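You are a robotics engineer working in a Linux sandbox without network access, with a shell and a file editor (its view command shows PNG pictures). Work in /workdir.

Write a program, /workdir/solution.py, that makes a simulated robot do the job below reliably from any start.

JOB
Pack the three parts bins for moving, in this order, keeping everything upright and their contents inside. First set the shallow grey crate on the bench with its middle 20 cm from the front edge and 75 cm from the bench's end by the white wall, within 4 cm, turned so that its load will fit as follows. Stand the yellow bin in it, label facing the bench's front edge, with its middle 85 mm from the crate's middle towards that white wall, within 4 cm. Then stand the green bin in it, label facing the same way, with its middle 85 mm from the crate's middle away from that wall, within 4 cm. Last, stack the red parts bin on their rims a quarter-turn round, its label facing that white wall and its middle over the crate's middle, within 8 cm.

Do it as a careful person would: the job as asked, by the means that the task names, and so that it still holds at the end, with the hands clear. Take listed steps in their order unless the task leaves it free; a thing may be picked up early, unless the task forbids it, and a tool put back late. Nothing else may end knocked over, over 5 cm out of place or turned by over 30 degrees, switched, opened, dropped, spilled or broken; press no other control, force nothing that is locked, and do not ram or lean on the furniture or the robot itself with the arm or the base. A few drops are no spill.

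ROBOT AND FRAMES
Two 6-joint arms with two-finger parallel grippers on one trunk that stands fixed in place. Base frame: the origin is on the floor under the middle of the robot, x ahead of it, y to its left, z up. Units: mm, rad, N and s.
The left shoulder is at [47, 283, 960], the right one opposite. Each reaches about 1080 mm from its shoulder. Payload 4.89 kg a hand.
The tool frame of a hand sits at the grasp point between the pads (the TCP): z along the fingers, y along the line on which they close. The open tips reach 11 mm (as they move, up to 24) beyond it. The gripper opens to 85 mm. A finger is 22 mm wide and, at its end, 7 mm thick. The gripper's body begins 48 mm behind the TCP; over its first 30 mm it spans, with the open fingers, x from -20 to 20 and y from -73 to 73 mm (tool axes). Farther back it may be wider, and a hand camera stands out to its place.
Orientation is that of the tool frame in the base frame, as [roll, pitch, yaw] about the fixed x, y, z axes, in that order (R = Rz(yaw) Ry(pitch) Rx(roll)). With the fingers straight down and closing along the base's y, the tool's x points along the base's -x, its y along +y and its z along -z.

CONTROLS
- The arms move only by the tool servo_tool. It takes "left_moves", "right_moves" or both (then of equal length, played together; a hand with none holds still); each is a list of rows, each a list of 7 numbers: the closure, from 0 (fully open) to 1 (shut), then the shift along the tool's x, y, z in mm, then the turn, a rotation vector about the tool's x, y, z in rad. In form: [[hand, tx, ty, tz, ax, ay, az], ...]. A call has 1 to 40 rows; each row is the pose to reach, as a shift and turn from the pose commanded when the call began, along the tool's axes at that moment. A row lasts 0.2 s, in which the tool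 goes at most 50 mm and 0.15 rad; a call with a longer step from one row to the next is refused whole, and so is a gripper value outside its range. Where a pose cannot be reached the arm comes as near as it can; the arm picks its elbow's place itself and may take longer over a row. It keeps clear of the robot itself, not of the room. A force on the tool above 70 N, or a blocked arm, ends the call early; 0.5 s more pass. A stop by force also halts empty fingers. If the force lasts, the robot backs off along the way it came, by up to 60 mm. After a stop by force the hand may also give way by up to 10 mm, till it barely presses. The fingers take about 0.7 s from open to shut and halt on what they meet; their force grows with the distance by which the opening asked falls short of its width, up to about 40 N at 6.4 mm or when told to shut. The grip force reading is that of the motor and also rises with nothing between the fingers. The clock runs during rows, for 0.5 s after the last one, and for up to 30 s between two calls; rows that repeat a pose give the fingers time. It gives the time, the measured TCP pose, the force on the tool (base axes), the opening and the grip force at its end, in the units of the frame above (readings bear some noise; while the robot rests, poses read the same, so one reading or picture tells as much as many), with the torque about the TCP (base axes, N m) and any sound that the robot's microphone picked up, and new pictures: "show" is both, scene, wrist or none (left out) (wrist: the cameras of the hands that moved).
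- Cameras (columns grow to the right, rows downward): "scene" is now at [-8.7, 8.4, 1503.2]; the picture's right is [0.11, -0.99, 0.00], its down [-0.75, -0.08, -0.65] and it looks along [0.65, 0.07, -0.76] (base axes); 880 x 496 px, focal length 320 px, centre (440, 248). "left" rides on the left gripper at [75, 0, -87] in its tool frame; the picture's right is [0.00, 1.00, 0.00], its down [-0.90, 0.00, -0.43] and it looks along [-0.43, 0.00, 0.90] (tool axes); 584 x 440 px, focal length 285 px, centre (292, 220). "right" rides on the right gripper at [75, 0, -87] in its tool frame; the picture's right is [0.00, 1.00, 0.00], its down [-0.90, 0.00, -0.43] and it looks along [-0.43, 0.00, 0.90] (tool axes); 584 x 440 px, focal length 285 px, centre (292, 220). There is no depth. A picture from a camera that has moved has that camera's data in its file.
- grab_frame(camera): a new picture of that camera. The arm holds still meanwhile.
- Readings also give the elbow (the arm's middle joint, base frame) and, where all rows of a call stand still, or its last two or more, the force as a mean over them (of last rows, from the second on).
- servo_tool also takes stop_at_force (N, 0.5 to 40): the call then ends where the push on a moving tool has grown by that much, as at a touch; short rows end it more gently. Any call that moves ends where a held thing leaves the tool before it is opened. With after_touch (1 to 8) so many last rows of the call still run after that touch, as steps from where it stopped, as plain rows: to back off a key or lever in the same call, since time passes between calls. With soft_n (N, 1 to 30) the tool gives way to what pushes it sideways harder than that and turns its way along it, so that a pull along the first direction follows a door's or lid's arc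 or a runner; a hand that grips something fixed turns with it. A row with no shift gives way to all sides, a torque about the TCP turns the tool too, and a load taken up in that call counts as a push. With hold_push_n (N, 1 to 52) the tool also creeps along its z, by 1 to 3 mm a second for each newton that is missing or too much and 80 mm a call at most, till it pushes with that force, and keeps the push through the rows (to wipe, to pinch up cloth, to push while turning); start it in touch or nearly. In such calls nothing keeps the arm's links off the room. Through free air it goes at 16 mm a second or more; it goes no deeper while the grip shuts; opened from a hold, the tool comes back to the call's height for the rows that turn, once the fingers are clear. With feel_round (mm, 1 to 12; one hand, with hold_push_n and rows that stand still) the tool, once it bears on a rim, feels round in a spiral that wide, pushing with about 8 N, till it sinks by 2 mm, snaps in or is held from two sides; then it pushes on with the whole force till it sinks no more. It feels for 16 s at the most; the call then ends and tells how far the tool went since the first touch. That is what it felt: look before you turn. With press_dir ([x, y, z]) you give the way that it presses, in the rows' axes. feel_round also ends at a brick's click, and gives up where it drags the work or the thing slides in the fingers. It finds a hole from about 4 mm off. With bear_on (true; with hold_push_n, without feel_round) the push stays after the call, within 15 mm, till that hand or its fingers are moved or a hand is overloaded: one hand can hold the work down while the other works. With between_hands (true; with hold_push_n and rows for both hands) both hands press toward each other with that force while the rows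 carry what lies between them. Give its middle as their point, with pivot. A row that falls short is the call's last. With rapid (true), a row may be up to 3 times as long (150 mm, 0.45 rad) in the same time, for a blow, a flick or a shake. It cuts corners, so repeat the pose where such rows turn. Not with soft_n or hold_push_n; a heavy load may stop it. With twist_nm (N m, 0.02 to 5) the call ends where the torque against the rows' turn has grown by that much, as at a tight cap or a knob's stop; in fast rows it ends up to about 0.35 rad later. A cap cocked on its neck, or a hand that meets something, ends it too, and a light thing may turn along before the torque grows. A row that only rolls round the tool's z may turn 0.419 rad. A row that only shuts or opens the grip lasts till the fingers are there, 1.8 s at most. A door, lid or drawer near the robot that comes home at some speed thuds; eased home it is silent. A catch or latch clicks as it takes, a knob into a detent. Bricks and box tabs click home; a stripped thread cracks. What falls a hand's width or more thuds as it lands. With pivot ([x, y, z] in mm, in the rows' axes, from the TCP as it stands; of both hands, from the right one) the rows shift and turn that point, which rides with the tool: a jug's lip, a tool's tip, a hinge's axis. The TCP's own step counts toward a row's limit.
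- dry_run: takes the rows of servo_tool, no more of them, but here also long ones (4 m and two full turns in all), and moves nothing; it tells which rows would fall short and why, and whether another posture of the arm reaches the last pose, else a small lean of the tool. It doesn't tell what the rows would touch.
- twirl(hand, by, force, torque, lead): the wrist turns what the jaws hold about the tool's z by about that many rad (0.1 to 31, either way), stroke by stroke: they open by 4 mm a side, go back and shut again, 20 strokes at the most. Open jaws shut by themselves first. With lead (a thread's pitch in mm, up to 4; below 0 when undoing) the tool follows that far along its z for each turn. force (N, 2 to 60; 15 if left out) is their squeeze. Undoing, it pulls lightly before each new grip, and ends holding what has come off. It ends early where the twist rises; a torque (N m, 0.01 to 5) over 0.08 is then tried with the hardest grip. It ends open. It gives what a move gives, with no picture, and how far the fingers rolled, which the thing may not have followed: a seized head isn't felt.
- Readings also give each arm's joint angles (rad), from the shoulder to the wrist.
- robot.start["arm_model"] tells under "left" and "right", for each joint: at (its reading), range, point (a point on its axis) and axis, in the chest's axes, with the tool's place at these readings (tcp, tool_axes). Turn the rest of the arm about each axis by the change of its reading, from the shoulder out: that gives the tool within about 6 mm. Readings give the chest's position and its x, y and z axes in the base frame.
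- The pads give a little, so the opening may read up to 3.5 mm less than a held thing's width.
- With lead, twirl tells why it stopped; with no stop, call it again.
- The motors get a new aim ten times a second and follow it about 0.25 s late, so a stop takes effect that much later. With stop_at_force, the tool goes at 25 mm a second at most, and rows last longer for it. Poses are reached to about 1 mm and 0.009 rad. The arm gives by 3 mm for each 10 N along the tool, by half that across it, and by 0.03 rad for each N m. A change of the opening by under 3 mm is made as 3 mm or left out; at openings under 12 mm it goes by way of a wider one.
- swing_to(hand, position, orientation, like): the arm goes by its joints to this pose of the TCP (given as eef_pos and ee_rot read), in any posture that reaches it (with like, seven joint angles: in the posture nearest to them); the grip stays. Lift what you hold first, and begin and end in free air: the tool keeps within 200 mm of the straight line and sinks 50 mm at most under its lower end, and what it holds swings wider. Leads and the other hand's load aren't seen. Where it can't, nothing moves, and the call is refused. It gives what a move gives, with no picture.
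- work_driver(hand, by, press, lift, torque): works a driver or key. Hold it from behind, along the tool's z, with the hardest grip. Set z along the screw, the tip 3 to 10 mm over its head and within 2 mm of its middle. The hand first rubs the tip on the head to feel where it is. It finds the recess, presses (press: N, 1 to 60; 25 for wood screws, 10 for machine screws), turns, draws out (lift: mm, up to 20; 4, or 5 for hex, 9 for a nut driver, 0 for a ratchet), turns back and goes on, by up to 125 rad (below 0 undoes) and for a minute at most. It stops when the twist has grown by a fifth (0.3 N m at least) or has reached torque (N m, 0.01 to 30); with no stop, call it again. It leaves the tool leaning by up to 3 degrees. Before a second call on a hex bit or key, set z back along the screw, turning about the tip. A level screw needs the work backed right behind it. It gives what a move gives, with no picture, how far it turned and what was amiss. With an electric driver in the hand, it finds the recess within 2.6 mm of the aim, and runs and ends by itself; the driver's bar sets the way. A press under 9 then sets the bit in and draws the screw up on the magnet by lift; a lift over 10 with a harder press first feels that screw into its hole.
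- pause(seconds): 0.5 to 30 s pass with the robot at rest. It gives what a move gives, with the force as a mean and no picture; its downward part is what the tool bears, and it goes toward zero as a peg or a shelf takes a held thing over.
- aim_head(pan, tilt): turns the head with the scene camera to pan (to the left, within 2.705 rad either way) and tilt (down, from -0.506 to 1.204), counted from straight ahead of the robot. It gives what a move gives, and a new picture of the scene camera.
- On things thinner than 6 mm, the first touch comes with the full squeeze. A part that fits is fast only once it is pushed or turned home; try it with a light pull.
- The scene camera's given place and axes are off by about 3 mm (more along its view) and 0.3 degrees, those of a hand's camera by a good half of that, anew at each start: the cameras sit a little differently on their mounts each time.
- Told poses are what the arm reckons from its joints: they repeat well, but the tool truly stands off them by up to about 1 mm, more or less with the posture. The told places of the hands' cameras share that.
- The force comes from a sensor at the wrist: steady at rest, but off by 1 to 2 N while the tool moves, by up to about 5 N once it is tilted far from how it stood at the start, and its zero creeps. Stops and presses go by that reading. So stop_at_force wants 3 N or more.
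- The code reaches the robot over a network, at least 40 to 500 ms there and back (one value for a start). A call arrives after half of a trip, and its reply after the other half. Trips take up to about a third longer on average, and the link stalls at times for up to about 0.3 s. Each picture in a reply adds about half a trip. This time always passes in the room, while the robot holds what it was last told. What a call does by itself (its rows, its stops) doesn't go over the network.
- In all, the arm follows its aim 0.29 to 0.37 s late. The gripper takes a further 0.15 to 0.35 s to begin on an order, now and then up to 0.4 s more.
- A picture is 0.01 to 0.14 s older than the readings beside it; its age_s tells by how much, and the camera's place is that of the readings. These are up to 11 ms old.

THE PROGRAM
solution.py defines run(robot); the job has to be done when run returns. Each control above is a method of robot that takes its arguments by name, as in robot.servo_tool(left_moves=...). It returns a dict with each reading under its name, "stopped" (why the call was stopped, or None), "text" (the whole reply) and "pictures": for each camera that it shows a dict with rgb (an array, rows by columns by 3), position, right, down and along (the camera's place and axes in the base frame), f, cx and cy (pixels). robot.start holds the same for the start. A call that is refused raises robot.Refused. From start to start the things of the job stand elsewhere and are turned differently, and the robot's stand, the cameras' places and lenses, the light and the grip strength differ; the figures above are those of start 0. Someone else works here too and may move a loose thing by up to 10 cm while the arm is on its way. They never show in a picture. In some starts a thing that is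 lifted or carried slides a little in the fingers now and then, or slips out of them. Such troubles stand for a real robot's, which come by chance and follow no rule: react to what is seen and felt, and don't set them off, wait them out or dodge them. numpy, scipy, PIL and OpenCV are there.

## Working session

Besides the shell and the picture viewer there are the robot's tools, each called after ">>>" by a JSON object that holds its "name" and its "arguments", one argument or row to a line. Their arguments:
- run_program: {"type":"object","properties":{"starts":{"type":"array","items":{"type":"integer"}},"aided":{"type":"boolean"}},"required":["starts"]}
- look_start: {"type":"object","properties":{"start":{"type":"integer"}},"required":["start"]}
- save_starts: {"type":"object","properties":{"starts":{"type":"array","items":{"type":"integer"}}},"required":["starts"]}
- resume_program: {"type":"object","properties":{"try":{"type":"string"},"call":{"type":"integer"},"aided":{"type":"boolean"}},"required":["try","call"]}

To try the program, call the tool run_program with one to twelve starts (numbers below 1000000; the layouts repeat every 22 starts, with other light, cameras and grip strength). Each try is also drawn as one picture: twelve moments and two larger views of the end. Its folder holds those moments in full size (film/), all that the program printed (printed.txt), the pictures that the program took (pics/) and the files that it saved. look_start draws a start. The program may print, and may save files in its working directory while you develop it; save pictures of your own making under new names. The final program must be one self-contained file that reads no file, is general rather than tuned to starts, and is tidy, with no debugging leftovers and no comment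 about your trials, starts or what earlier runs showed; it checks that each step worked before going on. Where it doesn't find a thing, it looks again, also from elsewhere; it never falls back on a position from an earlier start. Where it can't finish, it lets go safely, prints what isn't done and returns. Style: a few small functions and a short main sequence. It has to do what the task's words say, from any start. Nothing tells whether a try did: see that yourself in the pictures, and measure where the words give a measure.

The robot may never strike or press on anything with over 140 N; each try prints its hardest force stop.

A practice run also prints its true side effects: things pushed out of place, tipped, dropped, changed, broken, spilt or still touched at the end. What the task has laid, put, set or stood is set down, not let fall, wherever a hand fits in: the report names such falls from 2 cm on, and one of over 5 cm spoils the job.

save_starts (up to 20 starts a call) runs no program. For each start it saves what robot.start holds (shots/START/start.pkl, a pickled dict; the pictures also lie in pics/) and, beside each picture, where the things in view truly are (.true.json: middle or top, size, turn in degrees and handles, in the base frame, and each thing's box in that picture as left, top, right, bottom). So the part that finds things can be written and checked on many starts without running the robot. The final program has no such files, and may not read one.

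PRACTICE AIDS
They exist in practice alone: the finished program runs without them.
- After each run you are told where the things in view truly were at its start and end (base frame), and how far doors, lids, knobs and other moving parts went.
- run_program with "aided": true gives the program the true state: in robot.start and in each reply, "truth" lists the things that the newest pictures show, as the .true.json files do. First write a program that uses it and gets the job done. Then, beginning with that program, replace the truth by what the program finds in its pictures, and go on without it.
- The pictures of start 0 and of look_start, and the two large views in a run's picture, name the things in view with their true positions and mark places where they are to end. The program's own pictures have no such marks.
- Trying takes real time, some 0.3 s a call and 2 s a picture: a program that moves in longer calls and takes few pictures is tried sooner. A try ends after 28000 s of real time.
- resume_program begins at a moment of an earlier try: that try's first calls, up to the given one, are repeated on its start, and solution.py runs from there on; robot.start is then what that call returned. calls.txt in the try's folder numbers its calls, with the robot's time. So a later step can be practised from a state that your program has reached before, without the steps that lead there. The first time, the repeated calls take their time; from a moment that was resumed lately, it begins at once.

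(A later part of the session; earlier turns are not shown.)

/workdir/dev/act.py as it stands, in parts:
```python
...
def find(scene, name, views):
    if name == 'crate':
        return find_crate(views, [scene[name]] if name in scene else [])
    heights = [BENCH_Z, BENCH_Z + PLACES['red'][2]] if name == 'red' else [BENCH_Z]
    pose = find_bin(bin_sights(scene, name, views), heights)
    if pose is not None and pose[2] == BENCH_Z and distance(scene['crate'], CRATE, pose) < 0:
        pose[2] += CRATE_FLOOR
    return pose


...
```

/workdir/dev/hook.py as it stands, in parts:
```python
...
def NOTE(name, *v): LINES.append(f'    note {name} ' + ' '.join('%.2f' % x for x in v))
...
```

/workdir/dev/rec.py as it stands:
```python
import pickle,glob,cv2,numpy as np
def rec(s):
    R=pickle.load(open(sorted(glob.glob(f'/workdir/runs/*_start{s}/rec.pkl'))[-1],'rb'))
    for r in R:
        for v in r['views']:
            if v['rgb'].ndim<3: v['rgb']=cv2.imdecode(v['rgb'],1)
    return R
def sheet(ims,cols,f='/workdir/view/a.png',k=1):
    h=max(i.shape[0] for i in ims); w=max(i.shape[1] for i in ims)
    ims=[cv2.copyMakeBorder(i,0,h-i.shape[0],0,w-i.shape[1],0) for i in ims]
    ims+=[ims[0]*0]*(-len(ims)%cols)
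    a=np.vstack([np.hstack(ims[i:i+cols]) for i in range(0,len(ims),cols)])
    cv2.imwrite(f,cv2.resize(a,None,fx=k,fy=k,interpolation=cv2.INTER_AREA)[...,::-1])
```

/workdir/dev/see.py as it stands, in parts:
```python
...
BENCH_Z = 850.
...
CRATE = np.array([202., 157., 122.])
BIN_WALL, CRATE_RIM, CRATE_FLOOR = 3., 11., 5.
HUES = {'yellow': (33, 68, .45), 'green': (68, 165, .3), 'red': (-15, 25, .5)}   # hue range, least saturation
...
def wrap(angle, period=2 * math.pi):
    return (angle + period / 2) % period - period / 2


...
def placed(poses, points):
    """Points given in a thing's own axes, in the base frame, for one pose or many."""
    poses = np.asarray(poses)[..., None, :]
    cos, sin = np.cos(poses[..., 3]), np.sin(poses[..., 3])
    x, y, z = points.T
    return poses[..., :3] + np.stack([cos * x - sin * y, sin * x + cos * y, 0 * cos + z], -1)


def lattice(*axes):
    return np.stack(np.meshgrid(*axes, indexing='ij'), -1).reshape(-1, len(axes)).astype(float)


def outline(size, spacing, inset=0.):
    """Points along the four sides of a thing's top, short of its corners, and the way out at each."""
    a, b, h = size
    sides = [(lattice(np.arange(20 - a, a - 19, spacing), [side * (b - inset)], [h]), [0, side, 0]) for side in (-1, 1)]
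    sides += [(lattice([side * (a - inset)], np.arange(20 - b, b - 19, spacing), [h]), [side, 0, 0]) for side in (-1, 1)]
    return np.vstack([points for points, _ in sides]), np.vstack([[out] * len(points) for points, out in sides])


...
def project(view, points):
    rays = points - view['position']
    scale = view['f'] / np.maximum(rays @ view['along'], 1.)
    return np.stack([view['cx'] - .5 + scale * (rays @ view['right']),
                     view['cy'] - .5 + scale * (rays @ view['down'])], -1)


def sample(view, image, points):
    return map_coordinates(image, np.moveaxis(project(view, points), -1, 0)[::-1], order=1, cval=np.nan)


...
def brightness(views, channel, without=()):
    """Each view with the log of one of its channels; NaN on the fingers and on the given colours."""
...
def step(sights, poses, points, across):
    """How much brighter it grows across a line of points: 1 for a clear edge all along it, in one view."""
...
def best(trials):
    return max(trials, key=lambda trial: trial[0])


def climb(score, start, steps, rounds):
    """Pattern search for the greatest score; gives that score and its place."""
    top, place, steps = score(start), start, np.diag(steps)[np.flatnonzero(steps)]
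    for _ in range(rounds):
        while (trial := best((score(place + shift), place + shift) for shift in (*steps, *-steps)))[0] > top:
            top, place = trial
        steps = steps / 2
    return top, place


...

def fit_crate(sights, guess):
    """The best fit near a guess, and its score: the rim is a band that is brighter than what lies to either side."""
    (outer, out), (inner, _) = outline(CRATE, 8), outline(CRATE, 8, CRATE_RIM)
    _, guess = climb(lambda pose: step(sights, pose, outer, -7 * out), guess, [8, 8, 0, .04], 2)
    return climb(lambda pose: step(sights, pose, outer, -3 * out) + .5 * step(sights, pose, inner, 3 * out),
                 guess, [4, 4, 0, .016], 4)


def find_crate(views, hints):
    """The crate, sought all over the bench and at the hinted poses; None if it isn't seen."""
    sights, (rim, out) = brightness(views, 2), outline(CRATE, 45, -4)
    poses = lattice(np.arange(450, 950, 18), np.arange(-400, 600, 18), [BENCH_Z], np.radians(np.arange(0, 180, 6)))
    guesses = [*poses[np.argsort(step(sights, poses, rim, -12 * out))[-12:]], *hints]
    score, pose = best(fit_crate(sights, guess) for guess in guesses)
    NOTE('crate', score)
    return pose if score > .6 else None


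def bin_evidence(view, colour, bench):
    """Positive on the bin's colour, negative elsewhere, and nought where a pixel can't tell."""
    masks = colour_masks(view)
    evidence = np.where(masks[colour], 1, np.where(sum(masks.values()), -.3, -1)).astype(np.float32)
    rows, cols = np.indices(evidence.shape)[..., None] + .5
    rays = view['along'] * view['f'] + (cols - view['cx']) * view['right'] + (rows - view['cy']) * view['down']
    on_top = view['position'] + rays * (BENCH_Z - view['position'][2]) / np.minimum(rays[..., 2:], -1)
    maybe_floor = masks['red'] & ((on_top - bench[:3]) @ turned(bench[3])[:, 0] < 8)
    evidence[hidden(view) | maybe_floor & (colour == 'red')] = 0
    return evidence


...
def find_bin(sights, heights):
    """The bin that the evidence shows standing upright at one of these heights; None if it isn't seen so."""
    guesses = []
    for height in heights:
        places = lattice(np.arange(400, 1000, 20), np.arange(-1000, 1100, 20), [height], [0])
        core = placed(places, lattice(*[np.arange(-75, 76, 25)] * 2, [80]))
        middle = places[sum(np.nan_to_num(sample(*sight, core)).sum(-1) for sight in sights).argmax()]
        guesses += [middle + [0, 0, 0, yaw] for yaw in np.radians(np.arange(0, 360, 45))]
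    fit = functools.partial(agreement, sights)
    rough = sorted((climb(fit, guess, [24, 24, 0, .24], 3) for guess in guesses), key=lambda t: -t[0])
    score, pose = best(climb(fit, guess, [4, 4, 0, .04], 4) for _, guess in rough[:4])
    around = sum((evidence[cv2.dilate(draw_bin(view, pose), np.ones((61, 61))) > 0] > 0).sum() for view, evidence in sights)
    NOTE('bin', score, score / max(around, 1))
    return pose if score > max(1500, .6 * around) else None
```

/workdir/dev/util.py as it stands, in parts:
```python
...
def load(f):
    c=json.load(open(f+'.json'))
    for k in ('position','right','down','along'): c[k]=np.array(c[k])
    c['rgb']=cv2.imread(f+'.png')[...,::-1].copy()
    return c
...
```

```bash
cd /workdir/dev && cat > t_c.py <<'EOF'
import sys,time
from rec import *
import see
from see import *
np.set_printoptions(precision=0,suppress=True,linewidth=200)
sc=[0]
def N(n,*v): sc[:]=v
see.NOTE=N
ims=[]
for s in (80,84,86):
    for r in rec(s):
        if r['name']=='crate' and r['tag']=='look_at':
            t=r['true']['crate'][:4]-[0,0,61,0]
            p=find_crate(r['views'],[t]); S=brightness(r['views'],2)
            if np.abs(p-t)[:2].max()>14:
                print(s,p-t,'%.2f'%sc[0],'true fit %.2f'%fit_crate(S,t)[0],fit_crate(S,t)[1]-t,[('%.2f'%fit_crate([x],t)[0],(fit_crate([x],t)[1]-t)[:2]) for x in S])
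                v=r['views'][1]; im=v['rgb'].copy()
                for q,c in ((p,(255,0,255)),(t,(0,255,255))):
                    for u in project(v,placed(q,outline(CRATE,25)[0])): cv2.circle(im,tuple(np.int32(u)),1,c,-1)
                ims.append(im)
sheet(ims[:6],3,k=.85)
EOF
python3 t_c.py; grep -v note ../runs/009_start86/log.txt | sed -n '14,36p' | cut -c1-230
```

```text
80 [-30.  -2.   0.   3.] 1.42 true fit 1.38 [-4. -1.  0.  0.] [('0.92', array([-6., -2.])), ('0.66', array([ 0., -2.]))]
84 [-29.   0.   0.   3.] 1.15 true fit 1.14 [-1.  0.  0.  0.] [('0.82', array([-10.,   0.])), ('0.83', array([0., 0.]))]
84 [-34.   1.   0.   3.] 1.32 true fit 1.31 [-34.   1.   0.  -0.] [('0.88', array([-10.,   1.])), ('0.68', array([0., 0.]))]
84 [-38.   1.   0.   3.] 1.11 true fit 1.06 [-4.  1.  0.  0.] [('0.81', array([-13.,   1.])), ('0.70', array([-2.,  0.]))]
86 [-36.   0.   0.   3.] 1.41 true fit 1.18 [-8.  0.  0.  0.] [('0.92', array([-10.,   0.])), ('0.70', array([-0.,  0.]))]
    SEEN crate err [-9.   0.5  0.   0.8]
21 37.0 grasp crate l [880.1 331.  957.7] F[0.1, -0.4, -0.2] M[0.04, 0.01, 0.0] w30.4/0.1 r [564.3  74.6 958.1] F[0.7, -0.3, 0.6] M[0.0, 0.1, 0.0] w29.6/0.1 
    TRUE crate [763. 179. 911.] -180 tilt 0.0
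22 38.8 grasp crate l [879.  329.7 957.8] F[-2.9, -2.6, 1.2] M[-0.28, 0.36, -0.12] w10.7/37.7 r [565.4  74.8 958.7] F[5.3, 3.3, 0.6] M[-0.01, -0.28, -0.03] w10.7/37.7 
    TRUE crate [669.  63. 911.] -125 tilt 0.0
23 43.8 carry crate l [611.4 245.1 990.9] F[-3.2, 6.7, 0.6] M[0.2, -0.03, -0.64] w11.1/37.6 r [ 652.  -164.6  990.5] F[3.9, -6.9, -0.3] M[0.17, 0.05, -0.81] w11.1/38.1 
    INHAND [-0.1 -0.9 33.1 -1.4 12.4 31.8] tilt 0.0
!! carry crate SLID [-0.1 -0.9 33.1 -1.4 12.4 31.8] tilt 0.0
    TRUE crate [703.  41. 912.] -89 tilt 1.0
24 46.9 carry crate l [549.9 153.9 993.9] F[-0.1, 0.1, -5.3] M[0.05, 0.06, -0.05] w10.7/37.9 r [ 802.8 -153.4  996.1] F[0.2, -0.5, 0.6] M[0.05, 0.04, 0.03] w0.0/30.6 stopped in row 9 (right hand): the held thing left the tool; the
!! carry crate STOP stopped in row 9 (right hand): the held thing left the tool; the comma [993.9, 996.1]
    INHAND [ 0.4 -0.4 35.1 -1.5 -7.8 36.4] tilt 1.0
!! carry crate SLID [ 0.4 -0.4 35.1 -1.5 -7.8 36.4] tilt 1.0
    TRUE crate [704.  41. 911.] -89 tilt 0.0
25 48.5 lower crate l [549.5 154.  991.1] F[-0.3, -0.7, -2.9] M[0.25, -0.1, 0.08] w10.7/37.8 stopped in row 1 (left hand): the force on the tool changed by as much as was asked; the c
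    INHAND [ 0.3 -1.8 33.3] tilt 0.0
!! lower crate SLID [ 0.3 -1.8 33.3] tilt 0.0
    TRUE crate [703.  41. 911.] -89 tilt 0.0
26 50.0 let_go crate l [549.5 154.  991.2] F[-0.2, -0.1, 0.0] M[-0.02, -0.02, 0.01] w23.5/0.1 r [ 802.7 -153.3  996. ] F[0.1, -0.9, -0.1] M[0.11, 0.0, 0.0] w23.9/0.1 
27 51.4 let_go crate l [ 549.3  153.8 1007. ] F[0.6, 0.6, -0.9] M[-0.09, 0.09, 0.0] w23.5/0.1 r [ 802.5 -153.2 1007.3] F[0.3, -0.1, -1.0] M[0.0, 0.03, -0.03] w23.9/0.0 
28 55.4 look_at crate r [ 380.8 -280.3 1330.6] F[0.7, -0.1, -0.1] M[0.02, 0.11, -0.01] w23.9/0.0 
29 59.0 look_at crate l [ 671.4  179.9 1249.2] F[0.0, -0.4, -1.4] M[0.04, -0.01, -0.01] w23.5/0.1 
30 61.2 look_at crate l [ 671.4  180.  1249.3] F[-0.4, -0.1, -1.0] M[0.0, -0.06, 0.0] w85.3/0.1 r [ 380.7 -280.3 1330.9] F[1.1, -0.3, -0.2] M[0.03, 0.17, -0.01] w85.3/0.1 
```

View /workdir/view/a.png

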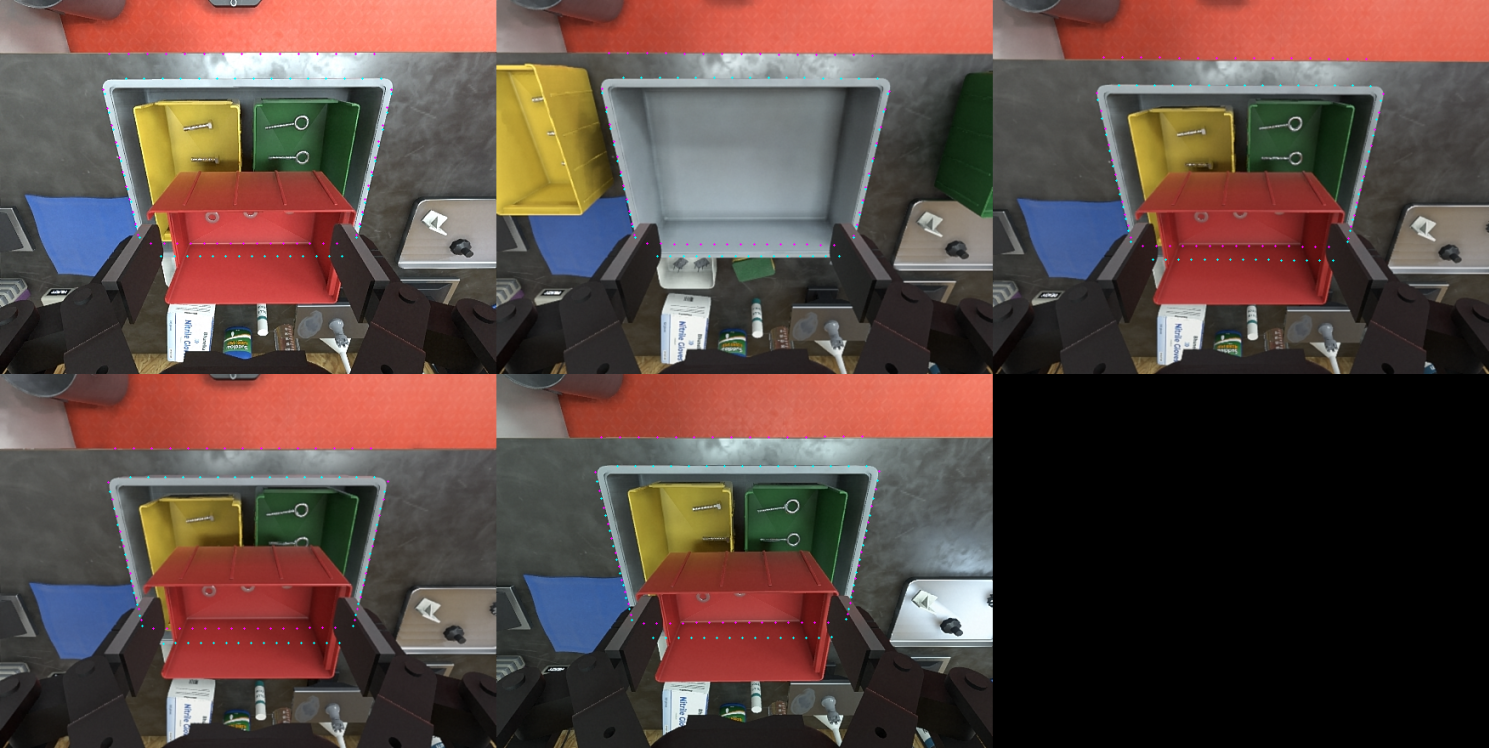

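```bash
cd /workdir/dev && cat > t_c.py <<'EOF'
import sys,time
from rec import *
import see
from see import *
from multiprocessing import Pool
np.set_printoptions(precision=0,suppress=True,linewidth=200)
sc=[0]
def N(n,*v): sc[:]=v
see.NOTE=N
def one(f):
    R=pickle.load(open(f,'rb')); out=[]
    for i,r in enumerate(R):
        if (r['name']=='crate' and r['tag'] in('look_at','still_there','look','check','hover')) or i==0:
            if 'crate' not in r['true']: continue
            for v in r['views']: v['rgb']=cv2.imdecode(v['rgb'],1)
            V=r['views'][:2] if r['tag']=='look' else r['views']
            t=r['true']['crate'][:4]-[0,0,61,0]
            p=find_crate(V,[t+[5,-5,0,0]] if 'h' in sys.argv[1] else [])
            e=np.full(4,999.) if p is None else p-t; e[3]=np.degrees(wrap(e[3],np.pi))
            out.append((f.split('/')[-2],i,r['tag'],e,list(sc)))
    return out
with Pool(2) as P: A=sum(P.map(one,sorted(glob.glob('../runs/*/rec.pkl'))[-int(sys.argv[2]):]),[])
for tag in sorted({a[2] for a in A}):
    E=np.array([a[3] for a in A if a[2]==tag]); S=np.array([a[4] for a in A if a[2]==tag])
    print(tag,len(E),'median',np.median(np.abs(E),0).round(1).tolist(),'max',np.abs(E).max(0).round(1).tolist(),'score min',S.min(0).round(2).tolist(),'med',np.median(S,0).round(2).tolist())
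for a in A:
    if np.abs(a[3][:2]).max()>7 or abs(a[3][3])>1.5: print(*a[:4],np.round(a[4],2).tolist())
EOF
python3 - <<'EOF'
s=open('see.py').read()
a=s.index('def fit_crate('); b=s.index('def bin_evidence')
s=s[:a]+'''def fit_crate(sights, guess):
    """The fit near a guess, and its score: the rim is a band that is brighter than what lies to either side.

    The cameras don't quite agree, so each view gets a fine fit of its own; those of the hands give the pose.
    """
    (outer, out), (inner, _) = outline(CRATE, 8), outline(CRATE, 8, CRATE_RIM)

    def band(sights, pose, width):
        return step(sights, pose, outer, -width * out) + .7 * step(sights, pose, inner, width * out)

    _, guess = climb(lambda pose: band(sights, pose, 6), guess, [8, 8, 0, .04], 2)
    (far, _), (near, pose) = (climb(lambda pose: band(group, pose, 3), guess, [4, 4, 0, .016], 4) for group in
                              ([s for s in sights if s[0]['opening'] is None], [s for s in sights if s[0]['opening'] is not None]))
    return far + near, pose


def find_crate(views, hints):
    """The crate, sought all over the bench and at the hinted poses; None if it isn't seen."""
    sights, (rim, out) = brightness(views, 2, ['red']), outline(CRATE, 45, -4)
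    poses = lattice(np.arange(450, 950, 18), np.arange(-400, 600, 18), [BENCH_Z], np.radians(np.arange(0, 180, 6)))
    guesses = [*poses[np.argsort(step(sights, poses, rim, -12 * out))[-12:]], *hints]
    score, pose = best(fit_crate(sights, guess) for guess in guesses)
    NOTE('crate', score)
    return pose if score > .6 else None


'''+s[b:]
open('see.py','w').write(s)
EOF
time python3 t_c.py n 23
```

```text
check 11 median [1.0, 0.5, 0.0, 0.2] max [3.5, 5.5, 0.0, 0.5] score min [1.87] med [1.93]
hover 11 median [1.5, 0.5, 0.0, 0.2] max [2.5, 2.0, 0.0, 0.8] score min [1.09] med [1.15]
look 11 median [2.5, 1.5, 0.0, 0.0] max [5.0, 5.0, 0.0, 0.2] score min [2.07] med [2.18]
look_at 104 median [1.0, 1.0, 0.0, 0.2] max [46.0, 47.0, 0.0, 89.8] score min [1.21] med [2.06]
park 11 median [1.0, 0.5, 0.0, 0.2] max [3.0, 5.0, 0.0, 0.4] score min [1.84] med [2.25]
still_there 14 median [1.8, 1.0, 0.0, 0.3] max [17.5, 2.5, 0.0, 0.9] score min [0.94] med [1.17]
survey 12 median [1.5, 0.5, 0.0, 0.1] max [4.5, 2.0, 0.0, 0.5] score min [2.01] med [2.24]
009_start78 14 look_at [-43.  44.   0.  89.] [1.21]
009_start78 16 look_at [46. 43.  0. 89.] [1.21]
009_start78 20 look_at [ 46. -47.   0.  89.] [1.23]
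009_start81 21 look_at [ 46. -45.   0.  90.] [1.22]
009_start81 25 look_at [ 46. -45.   0.  90.] [1.25]
009_start84 4 still_there [-18.   0.   0.   0.] [1.2]
009_start84 26 look_at [-28.   0.   0.  -0.] [1.25]
009_start84 30 look_at [-34.   0.   0.   0.] [1.24]
real	1m45.441s
user	2m53.849s
sys	0m10.747s
```

```bash
cd /workdir/dev && cat > t_d.py <<'EOF'
from rec import *
import see
from see import *
np.set_printoptions(precision=2,suppress=True,linewidth=200)
see.NOTE=lambda *a:0
ims=[]
for s,i in ((84,4),(84,26),(78,14)):
    r=rec(s)[i]; t=r['true']['crate'][:4]-[0,0,61,0]
    p=find_crate(r['views'],[]); S=brightness(r['views'],2,['red'])
    print(s,i,fit_crate(S,t)[0],fit_crate(S,t)[1]-t,fit_crate(S,p)[0],p-t)
    for v in r['views']:
        im=v['rgb'].copy()
        for q,c in ((p,(255,0,255)),(t,(0,255,255))):
            for u in project(v,placed(q,outline(CRATE,25)[0])): cv2.circle(im,tuple(np.int32(u)),1,c,-1)
        ims.append(im[:440,150:734] if v['opening'] is None else im)
sheet(ims,3,k=.85)
EOF
python3 t_d.py
```

```text
84 4 1.2064898154965555 [-18.5   1.    0.   -0. ] 1.2158785330267852 [-17.5    0.5    0.     3.15]
84 26 1.7833255123318472 [-0.5   1.    0.   -0.01] 1.2498056999975038 [-28.     0.5    0.     3.14]
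78 14 2.3732272421873435 [ 1.5 -1.5  0.   0. ] 1.2073864210817309 [-43.    44.5    0.     1.56]
```

View /workdir/view/a.png

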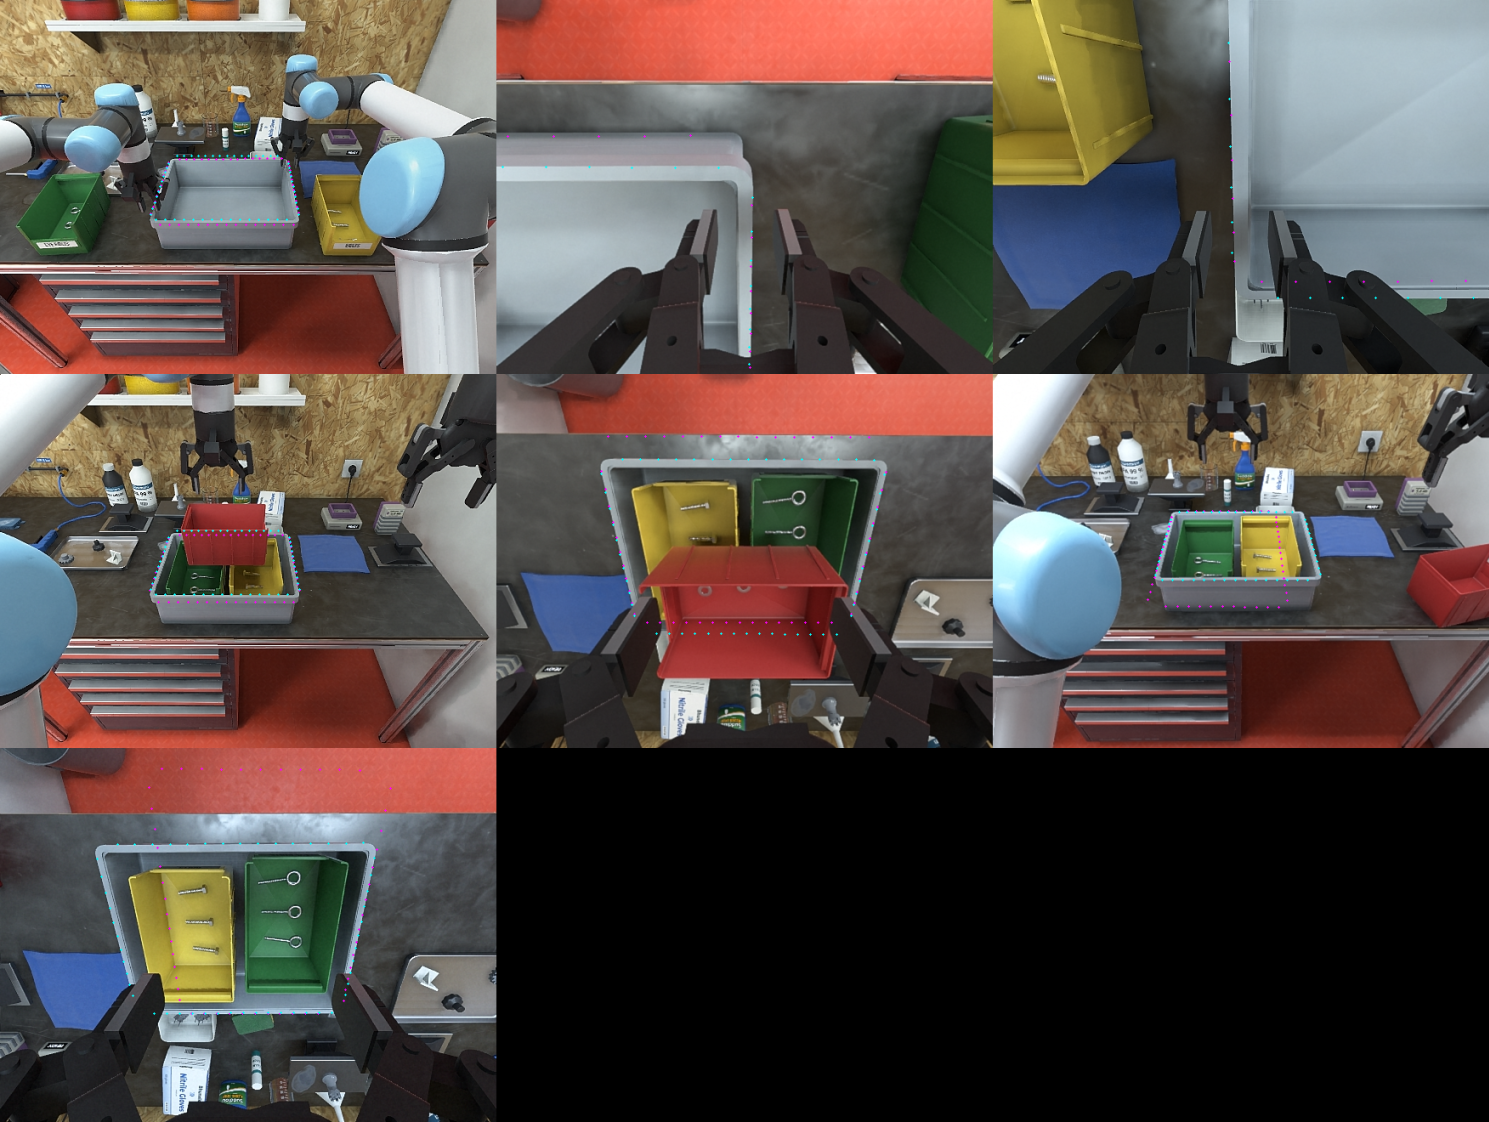

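```bash
cd /workdir/dev && python3 - <<'EOF'
s=open('see.py').read()
a=s.index('def fit_crate('); b=s.index('def bin_evidence')
s=s[:a]+'''def crate_guesses(sights):
    """The best matches of the rim's two edges to the edges in a plan view at the rim's height."""
    cell, xs, ys = 4, np.arange(200, 1250, 4), np.arange(-700, 900, 4)
    edges = 0
    for view, light in sights:
        plan_view = sample(view, light, lattice(xs, ys, [BENCH_Z + CRATE[2]])).reshape(len(xs), -1)
        slope = np.nan_to_num(np.dstack(np.gradient(plan_view))) * 6
        edges = edges + slope / np.hypot(1, np.linalg.norm(slope, axis=2, keepdims=True))
    (outer, out), (inner, _) = outline(CRATE, 6), outline(CRATE, 6, CRATE_RIM)
    matches, half = [], 65
    for yaw in np.radians(np.arange(0, 180, 2)):
        pattern = np.zeros((2 * half + 1, 2 * half + 1, 2), np.float32)
        for points, sign in ((outer, -1), (inner, .7)):
            rows, cols, _ = np.rint(placed([0, 0, 0, yaw], points) / cell).astype(int).T + half
            pattern[rows, cols] = sign * placed([0, 0, 0, yaw], out)[:, :2]
        _, score, _, (col, row) = cv2.minMaxLoc(cv2.matchTemplate(np.float32(edges), pattern, cv2.TM_CCORR))
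        matches.append((score, np.array([xs[row + half], ys[col + half], BENCH_Z, yaw])))
    return leaders(matches, 5)


def fit_crate(sights, guess):
    """Fits the rim, a band that is brighter than what lies to either side, and gives the score and the pose.

    The cameras don't quite agree, so the scene camera gets a fit of its own, which only adds to the score.
    """
    (outer, out), (inner, _) = outline(CRATE, 8), outline(CRATE, 8, CRATE_RIM)

    def fit(group):
        return climb(lambda pose: step(group, pose, outer, -3 * out) + .7 * step(group, pose, inner, 3 * out),
                     guess, [4, 4, 0, .016], 4)

    score, pose = fit([(view, light) for view, light in sights if view['opening'] is not None])
    return score + fit([(view, light) for view, light in sights if view['opening'] is None])[0], pose


def find_crate(views, expected=None):
    """The crate, where it is expected unless it fits clearly better elsewhere; None if it isn't seen."""
    sights = brightness(views, 2, ['red'])
    score, pose = best(fit_crate(sights, guess) for guess in crate_guesses(sights))
    if expected is not None:
        score, pose = best([(.9 * score, pose), fit_crate(sights, expected)])
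    NOTE('crate', score)
    return pose if score > .7 else None


'''+s[b:]
s=s.replace('''def climb(score''','''def leaders(trials, count):
    return [place for _, place in sorted(trials, key=lambda trial: -trial[0])[:count]]


def climb(score''')
s=s.replace('''    rough = sorted((climb(fit, guess, [24, 24, 0, .24], 3) for guess in guesses), key=lambda t: -t[0])
    score, pose = best(climb(fit, guess, [4, 4, 0, .04], 4) for _, guess in rough[:4])''','''    guesses = leaders((climb(fit, guess, [24, 24, 0, .24], 3) for guess in guesses), 4)
    score, pose = best(climb(fit, guess, [4, 4, 0, .04], 4) for guess in guesses)''')
open('see.py','w').write(s)
s=open('act.py').read()
s=s.replace("find_crate(views, [scene[name]] if name in scene else [])","find_crate(views, scene.get(name))")
open('act.py','w').write(s)
EOF
sed -i "s/\[t+\[5,-5,0,0\]\] if 'h' in sys.argv\[1\] else \[\]/t+[3,-3,0,0] if 'h' in sys.argv[1] else None/; s/^see.NOTE=N/see.NOTE=N; cv2.setNumThreads(1)/" t_c.py; time python3 t_c.py n 23;  python3 t_c.py h 23
```

```text
check 11 median [1.0, 0.5, 0.0, 0.2] max [3.5, 5.0, 0.0, 0.4] score min [1.87] med [1.93]
hover 11 median [1.5, 1.0, 0.0, 0.2] max [2.5, 2.5, 0.0, 0.8] score min [1.09] med [1.15]
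look 11 median [2.5, 0.5, 0.0, 0.1] max [4.5, 5.0, 0.0, 0.2] score min [2.08] med [2.18]
look_at 104 median [1.0, 1.0, 0.0, 0.2] max [4.5, 2.5, 0.0, 0.8] score min [1.69] med [2.06]
park 11 median [1.0, 0.5, 0.0, 0.2] max [3.0, 5.0, 0.0, 0.4] score min [1.84] med [2.25]
still_there 14 median [1.5, 0.8, 0.0, 0.3] max [4.0, 2.5, 0.0, 0.9] score min [0.94] med [1.17]
survey 12 median [1.5, 0.5, 0.0, 0.1] max [4.5, 2.0, 0.0, 0.5] score min [2.01] med [2.24]
check 11 median [1.0, 1.0, 0.0, 0.2] max [3.0, 6.0, 0.0, 0.6] score min [1.88] med [1.93]
hover 11 median [2.0, 1.0, 0.0, 0.2] max [2.5, 3.0, 0.0, 0.9] score min [1.09] med [1.15]
look 11 median [2.5, 1.0, 0.0, 0.1] max [4.5, 5.5, 0.0, 0.7] score min [2.06] med [2.18]
look_at 104 median [1.0, 1.0, 0.0, 0.2] max [4.5, 2.5, 0.0, 0.8] score min [1.57] med [2.01]
park 11 median [1.0, 0.5, 0.0, 0.1] max [2.5, 4.5, 0.0, 0.5] score min [1.84] med [2.25]
still_there 14 median [1.5, 1.0, 0.0, 0.3] max [3.0, 2.5, 0.0, 1.1] score min [0.93] med [1.14]
survey 12 median [1.5, 0.5, 0.0, 0.1] max [4.5, 2.5, 0.0, 0.5] score min [1.92] med [2.24]
real	0m58.846s
user	1m53.620s
sys	0m1.625s
```

```bash
cd /workdir/dev && python3 - <<'EOF'
from rec import *
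import see
from see import *
np.set_printoptions(precision=0,suppress=True,linewidth=200)
sc=[0]
def N(n,*v): sc[:]=v
see.NOTE=N
for s in range(66,76):
    R=rec(s); out=[]
    for r in R:
        if r['name'] in HUES and r['tag']=='carry':
            p=find_crate(r['views']); t=r['true']['crate']
            out.append(f"{r['name'][0]} {None if p is None else p[:2]-t[:2]} {sc[0]:.2f}")
    print(s,*out,sep=' | ')
EOF
grep -h "note slide" ../runs/009*/log.txt | awk '{printf "%d/%d ", $3, $5}'; echo;  grep -h "note hover" ../runs/009*/log.txt | awk '{printf "%d/%d/%.2f ", $4, $5, $7}'; echo; grep -h "note bin" ../runs/009*/log.txt | awk '{print $4}' | sort | head -8 | xargs; grep -h "note corner" ../runs/009*/log.txt | xargs
```

```text
66 | y [ 0. -4.] 1.32 | g [6. 4.] 1.22 | r [4. 4.] 1.43
67 | y [ 5. -2.] 1.09 | g [10.  3.] 1.10 | r [ 2. -2.] 1.37
68 | y [2. 2.] 1.18 | g [-5. -2.] 1.21 | r [2. 1.] 1.38
69 | y [ 0. -3.] 1.30 | g [2. 2.] 1.20 | r [4. 2.] 1.39
70 | y [ 1. -2.] 1.20 | g [-1.  0.] 1.26 | r [2. 6.] 1.40
71
72 | y [ 2. -2.] 1.37 | g [-16.   4.] 1.20 | r [4. 4.] 1.42
73 | y [12.  0.] 1.24 | g [0. 0.] 1.31 | r [ 2. -3.] 1.43
74 | y [12.  4.] 1.12 | g [8. 2.] 1.18 | r [1. 2.] 1.34
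75 | y [-1. -2.] 1.15 | g [0. 2.] 1.14 | r [5. 4.] 1.37
4/0 4/2 -2/-14 4/0 4/0 -4/-16 -4/0 -6/0 -4/-2 0/8 -12/-4 -6/0 -10/-4 0/0 -6/-8 -4/-4 0/-18 -6/-18 -2/-16 -8/-2 -10/-2 -2/4 -4/2 -2/0 -4/2 -2/-10 -6/-6 2/0 -6/-2 -2/-4 0/-8 0/-8 -2/-16 0/-18 2/8 0/4 -6/-2 4/-16 0/-12 -4/-8 -4/-8 
0/0/0.01 0/0/0.00 0/0/0.00 -1/-1/0.01 3/0/-0.01 0/0/-0.01 -2/-2/0.00 -5/-2/-0.01 -4/-1/0.00 5/1/0.01 0/0/0.00 -2/-3/-0.01 -4/0/0.01 -1/1/0.00 -3/2/0.00 1/0/0.00 0/-2/0.02 -1/1/0.00 0/0/0.00 2/-2/-0.01 -4/0/0.00 3/0/-0.01 0/0/0.00 -2/-3/-0.00 -1/2/0.00 -3/-1/0.00 1/-2/-0.00 -2/0/0.00 0/0/0.01 0/0/-0.01 3/-2/-0.01 2/0/0.01 3/0/-0.01 3/0/0.01 0/0/0.02 -5/-2/0.00 0/0/-0.02 -1/0/-0.02 6/0/0.00 1/0/0.00 3/-1/-0.01 -4/0/-0.02 
0.69 0.69 0.71 0.71 0.72 0.74 0.74 0.75
note corner 0.28 0.09 note corner 0.37 0.17 note corner 0.50 0.09 note corner 0.38 0.10 note corner 0.47 0.14 note corner 1.21 0.12 note corner 0.23 0.11 note corner 0.64 0.19 note corner 0.42 0.16 note corner 0.47 0.10 note corner 0.29 0.10 note corner 0.75 0.10 note corner 0.22 0.11 note corner 0.46 0.19
```

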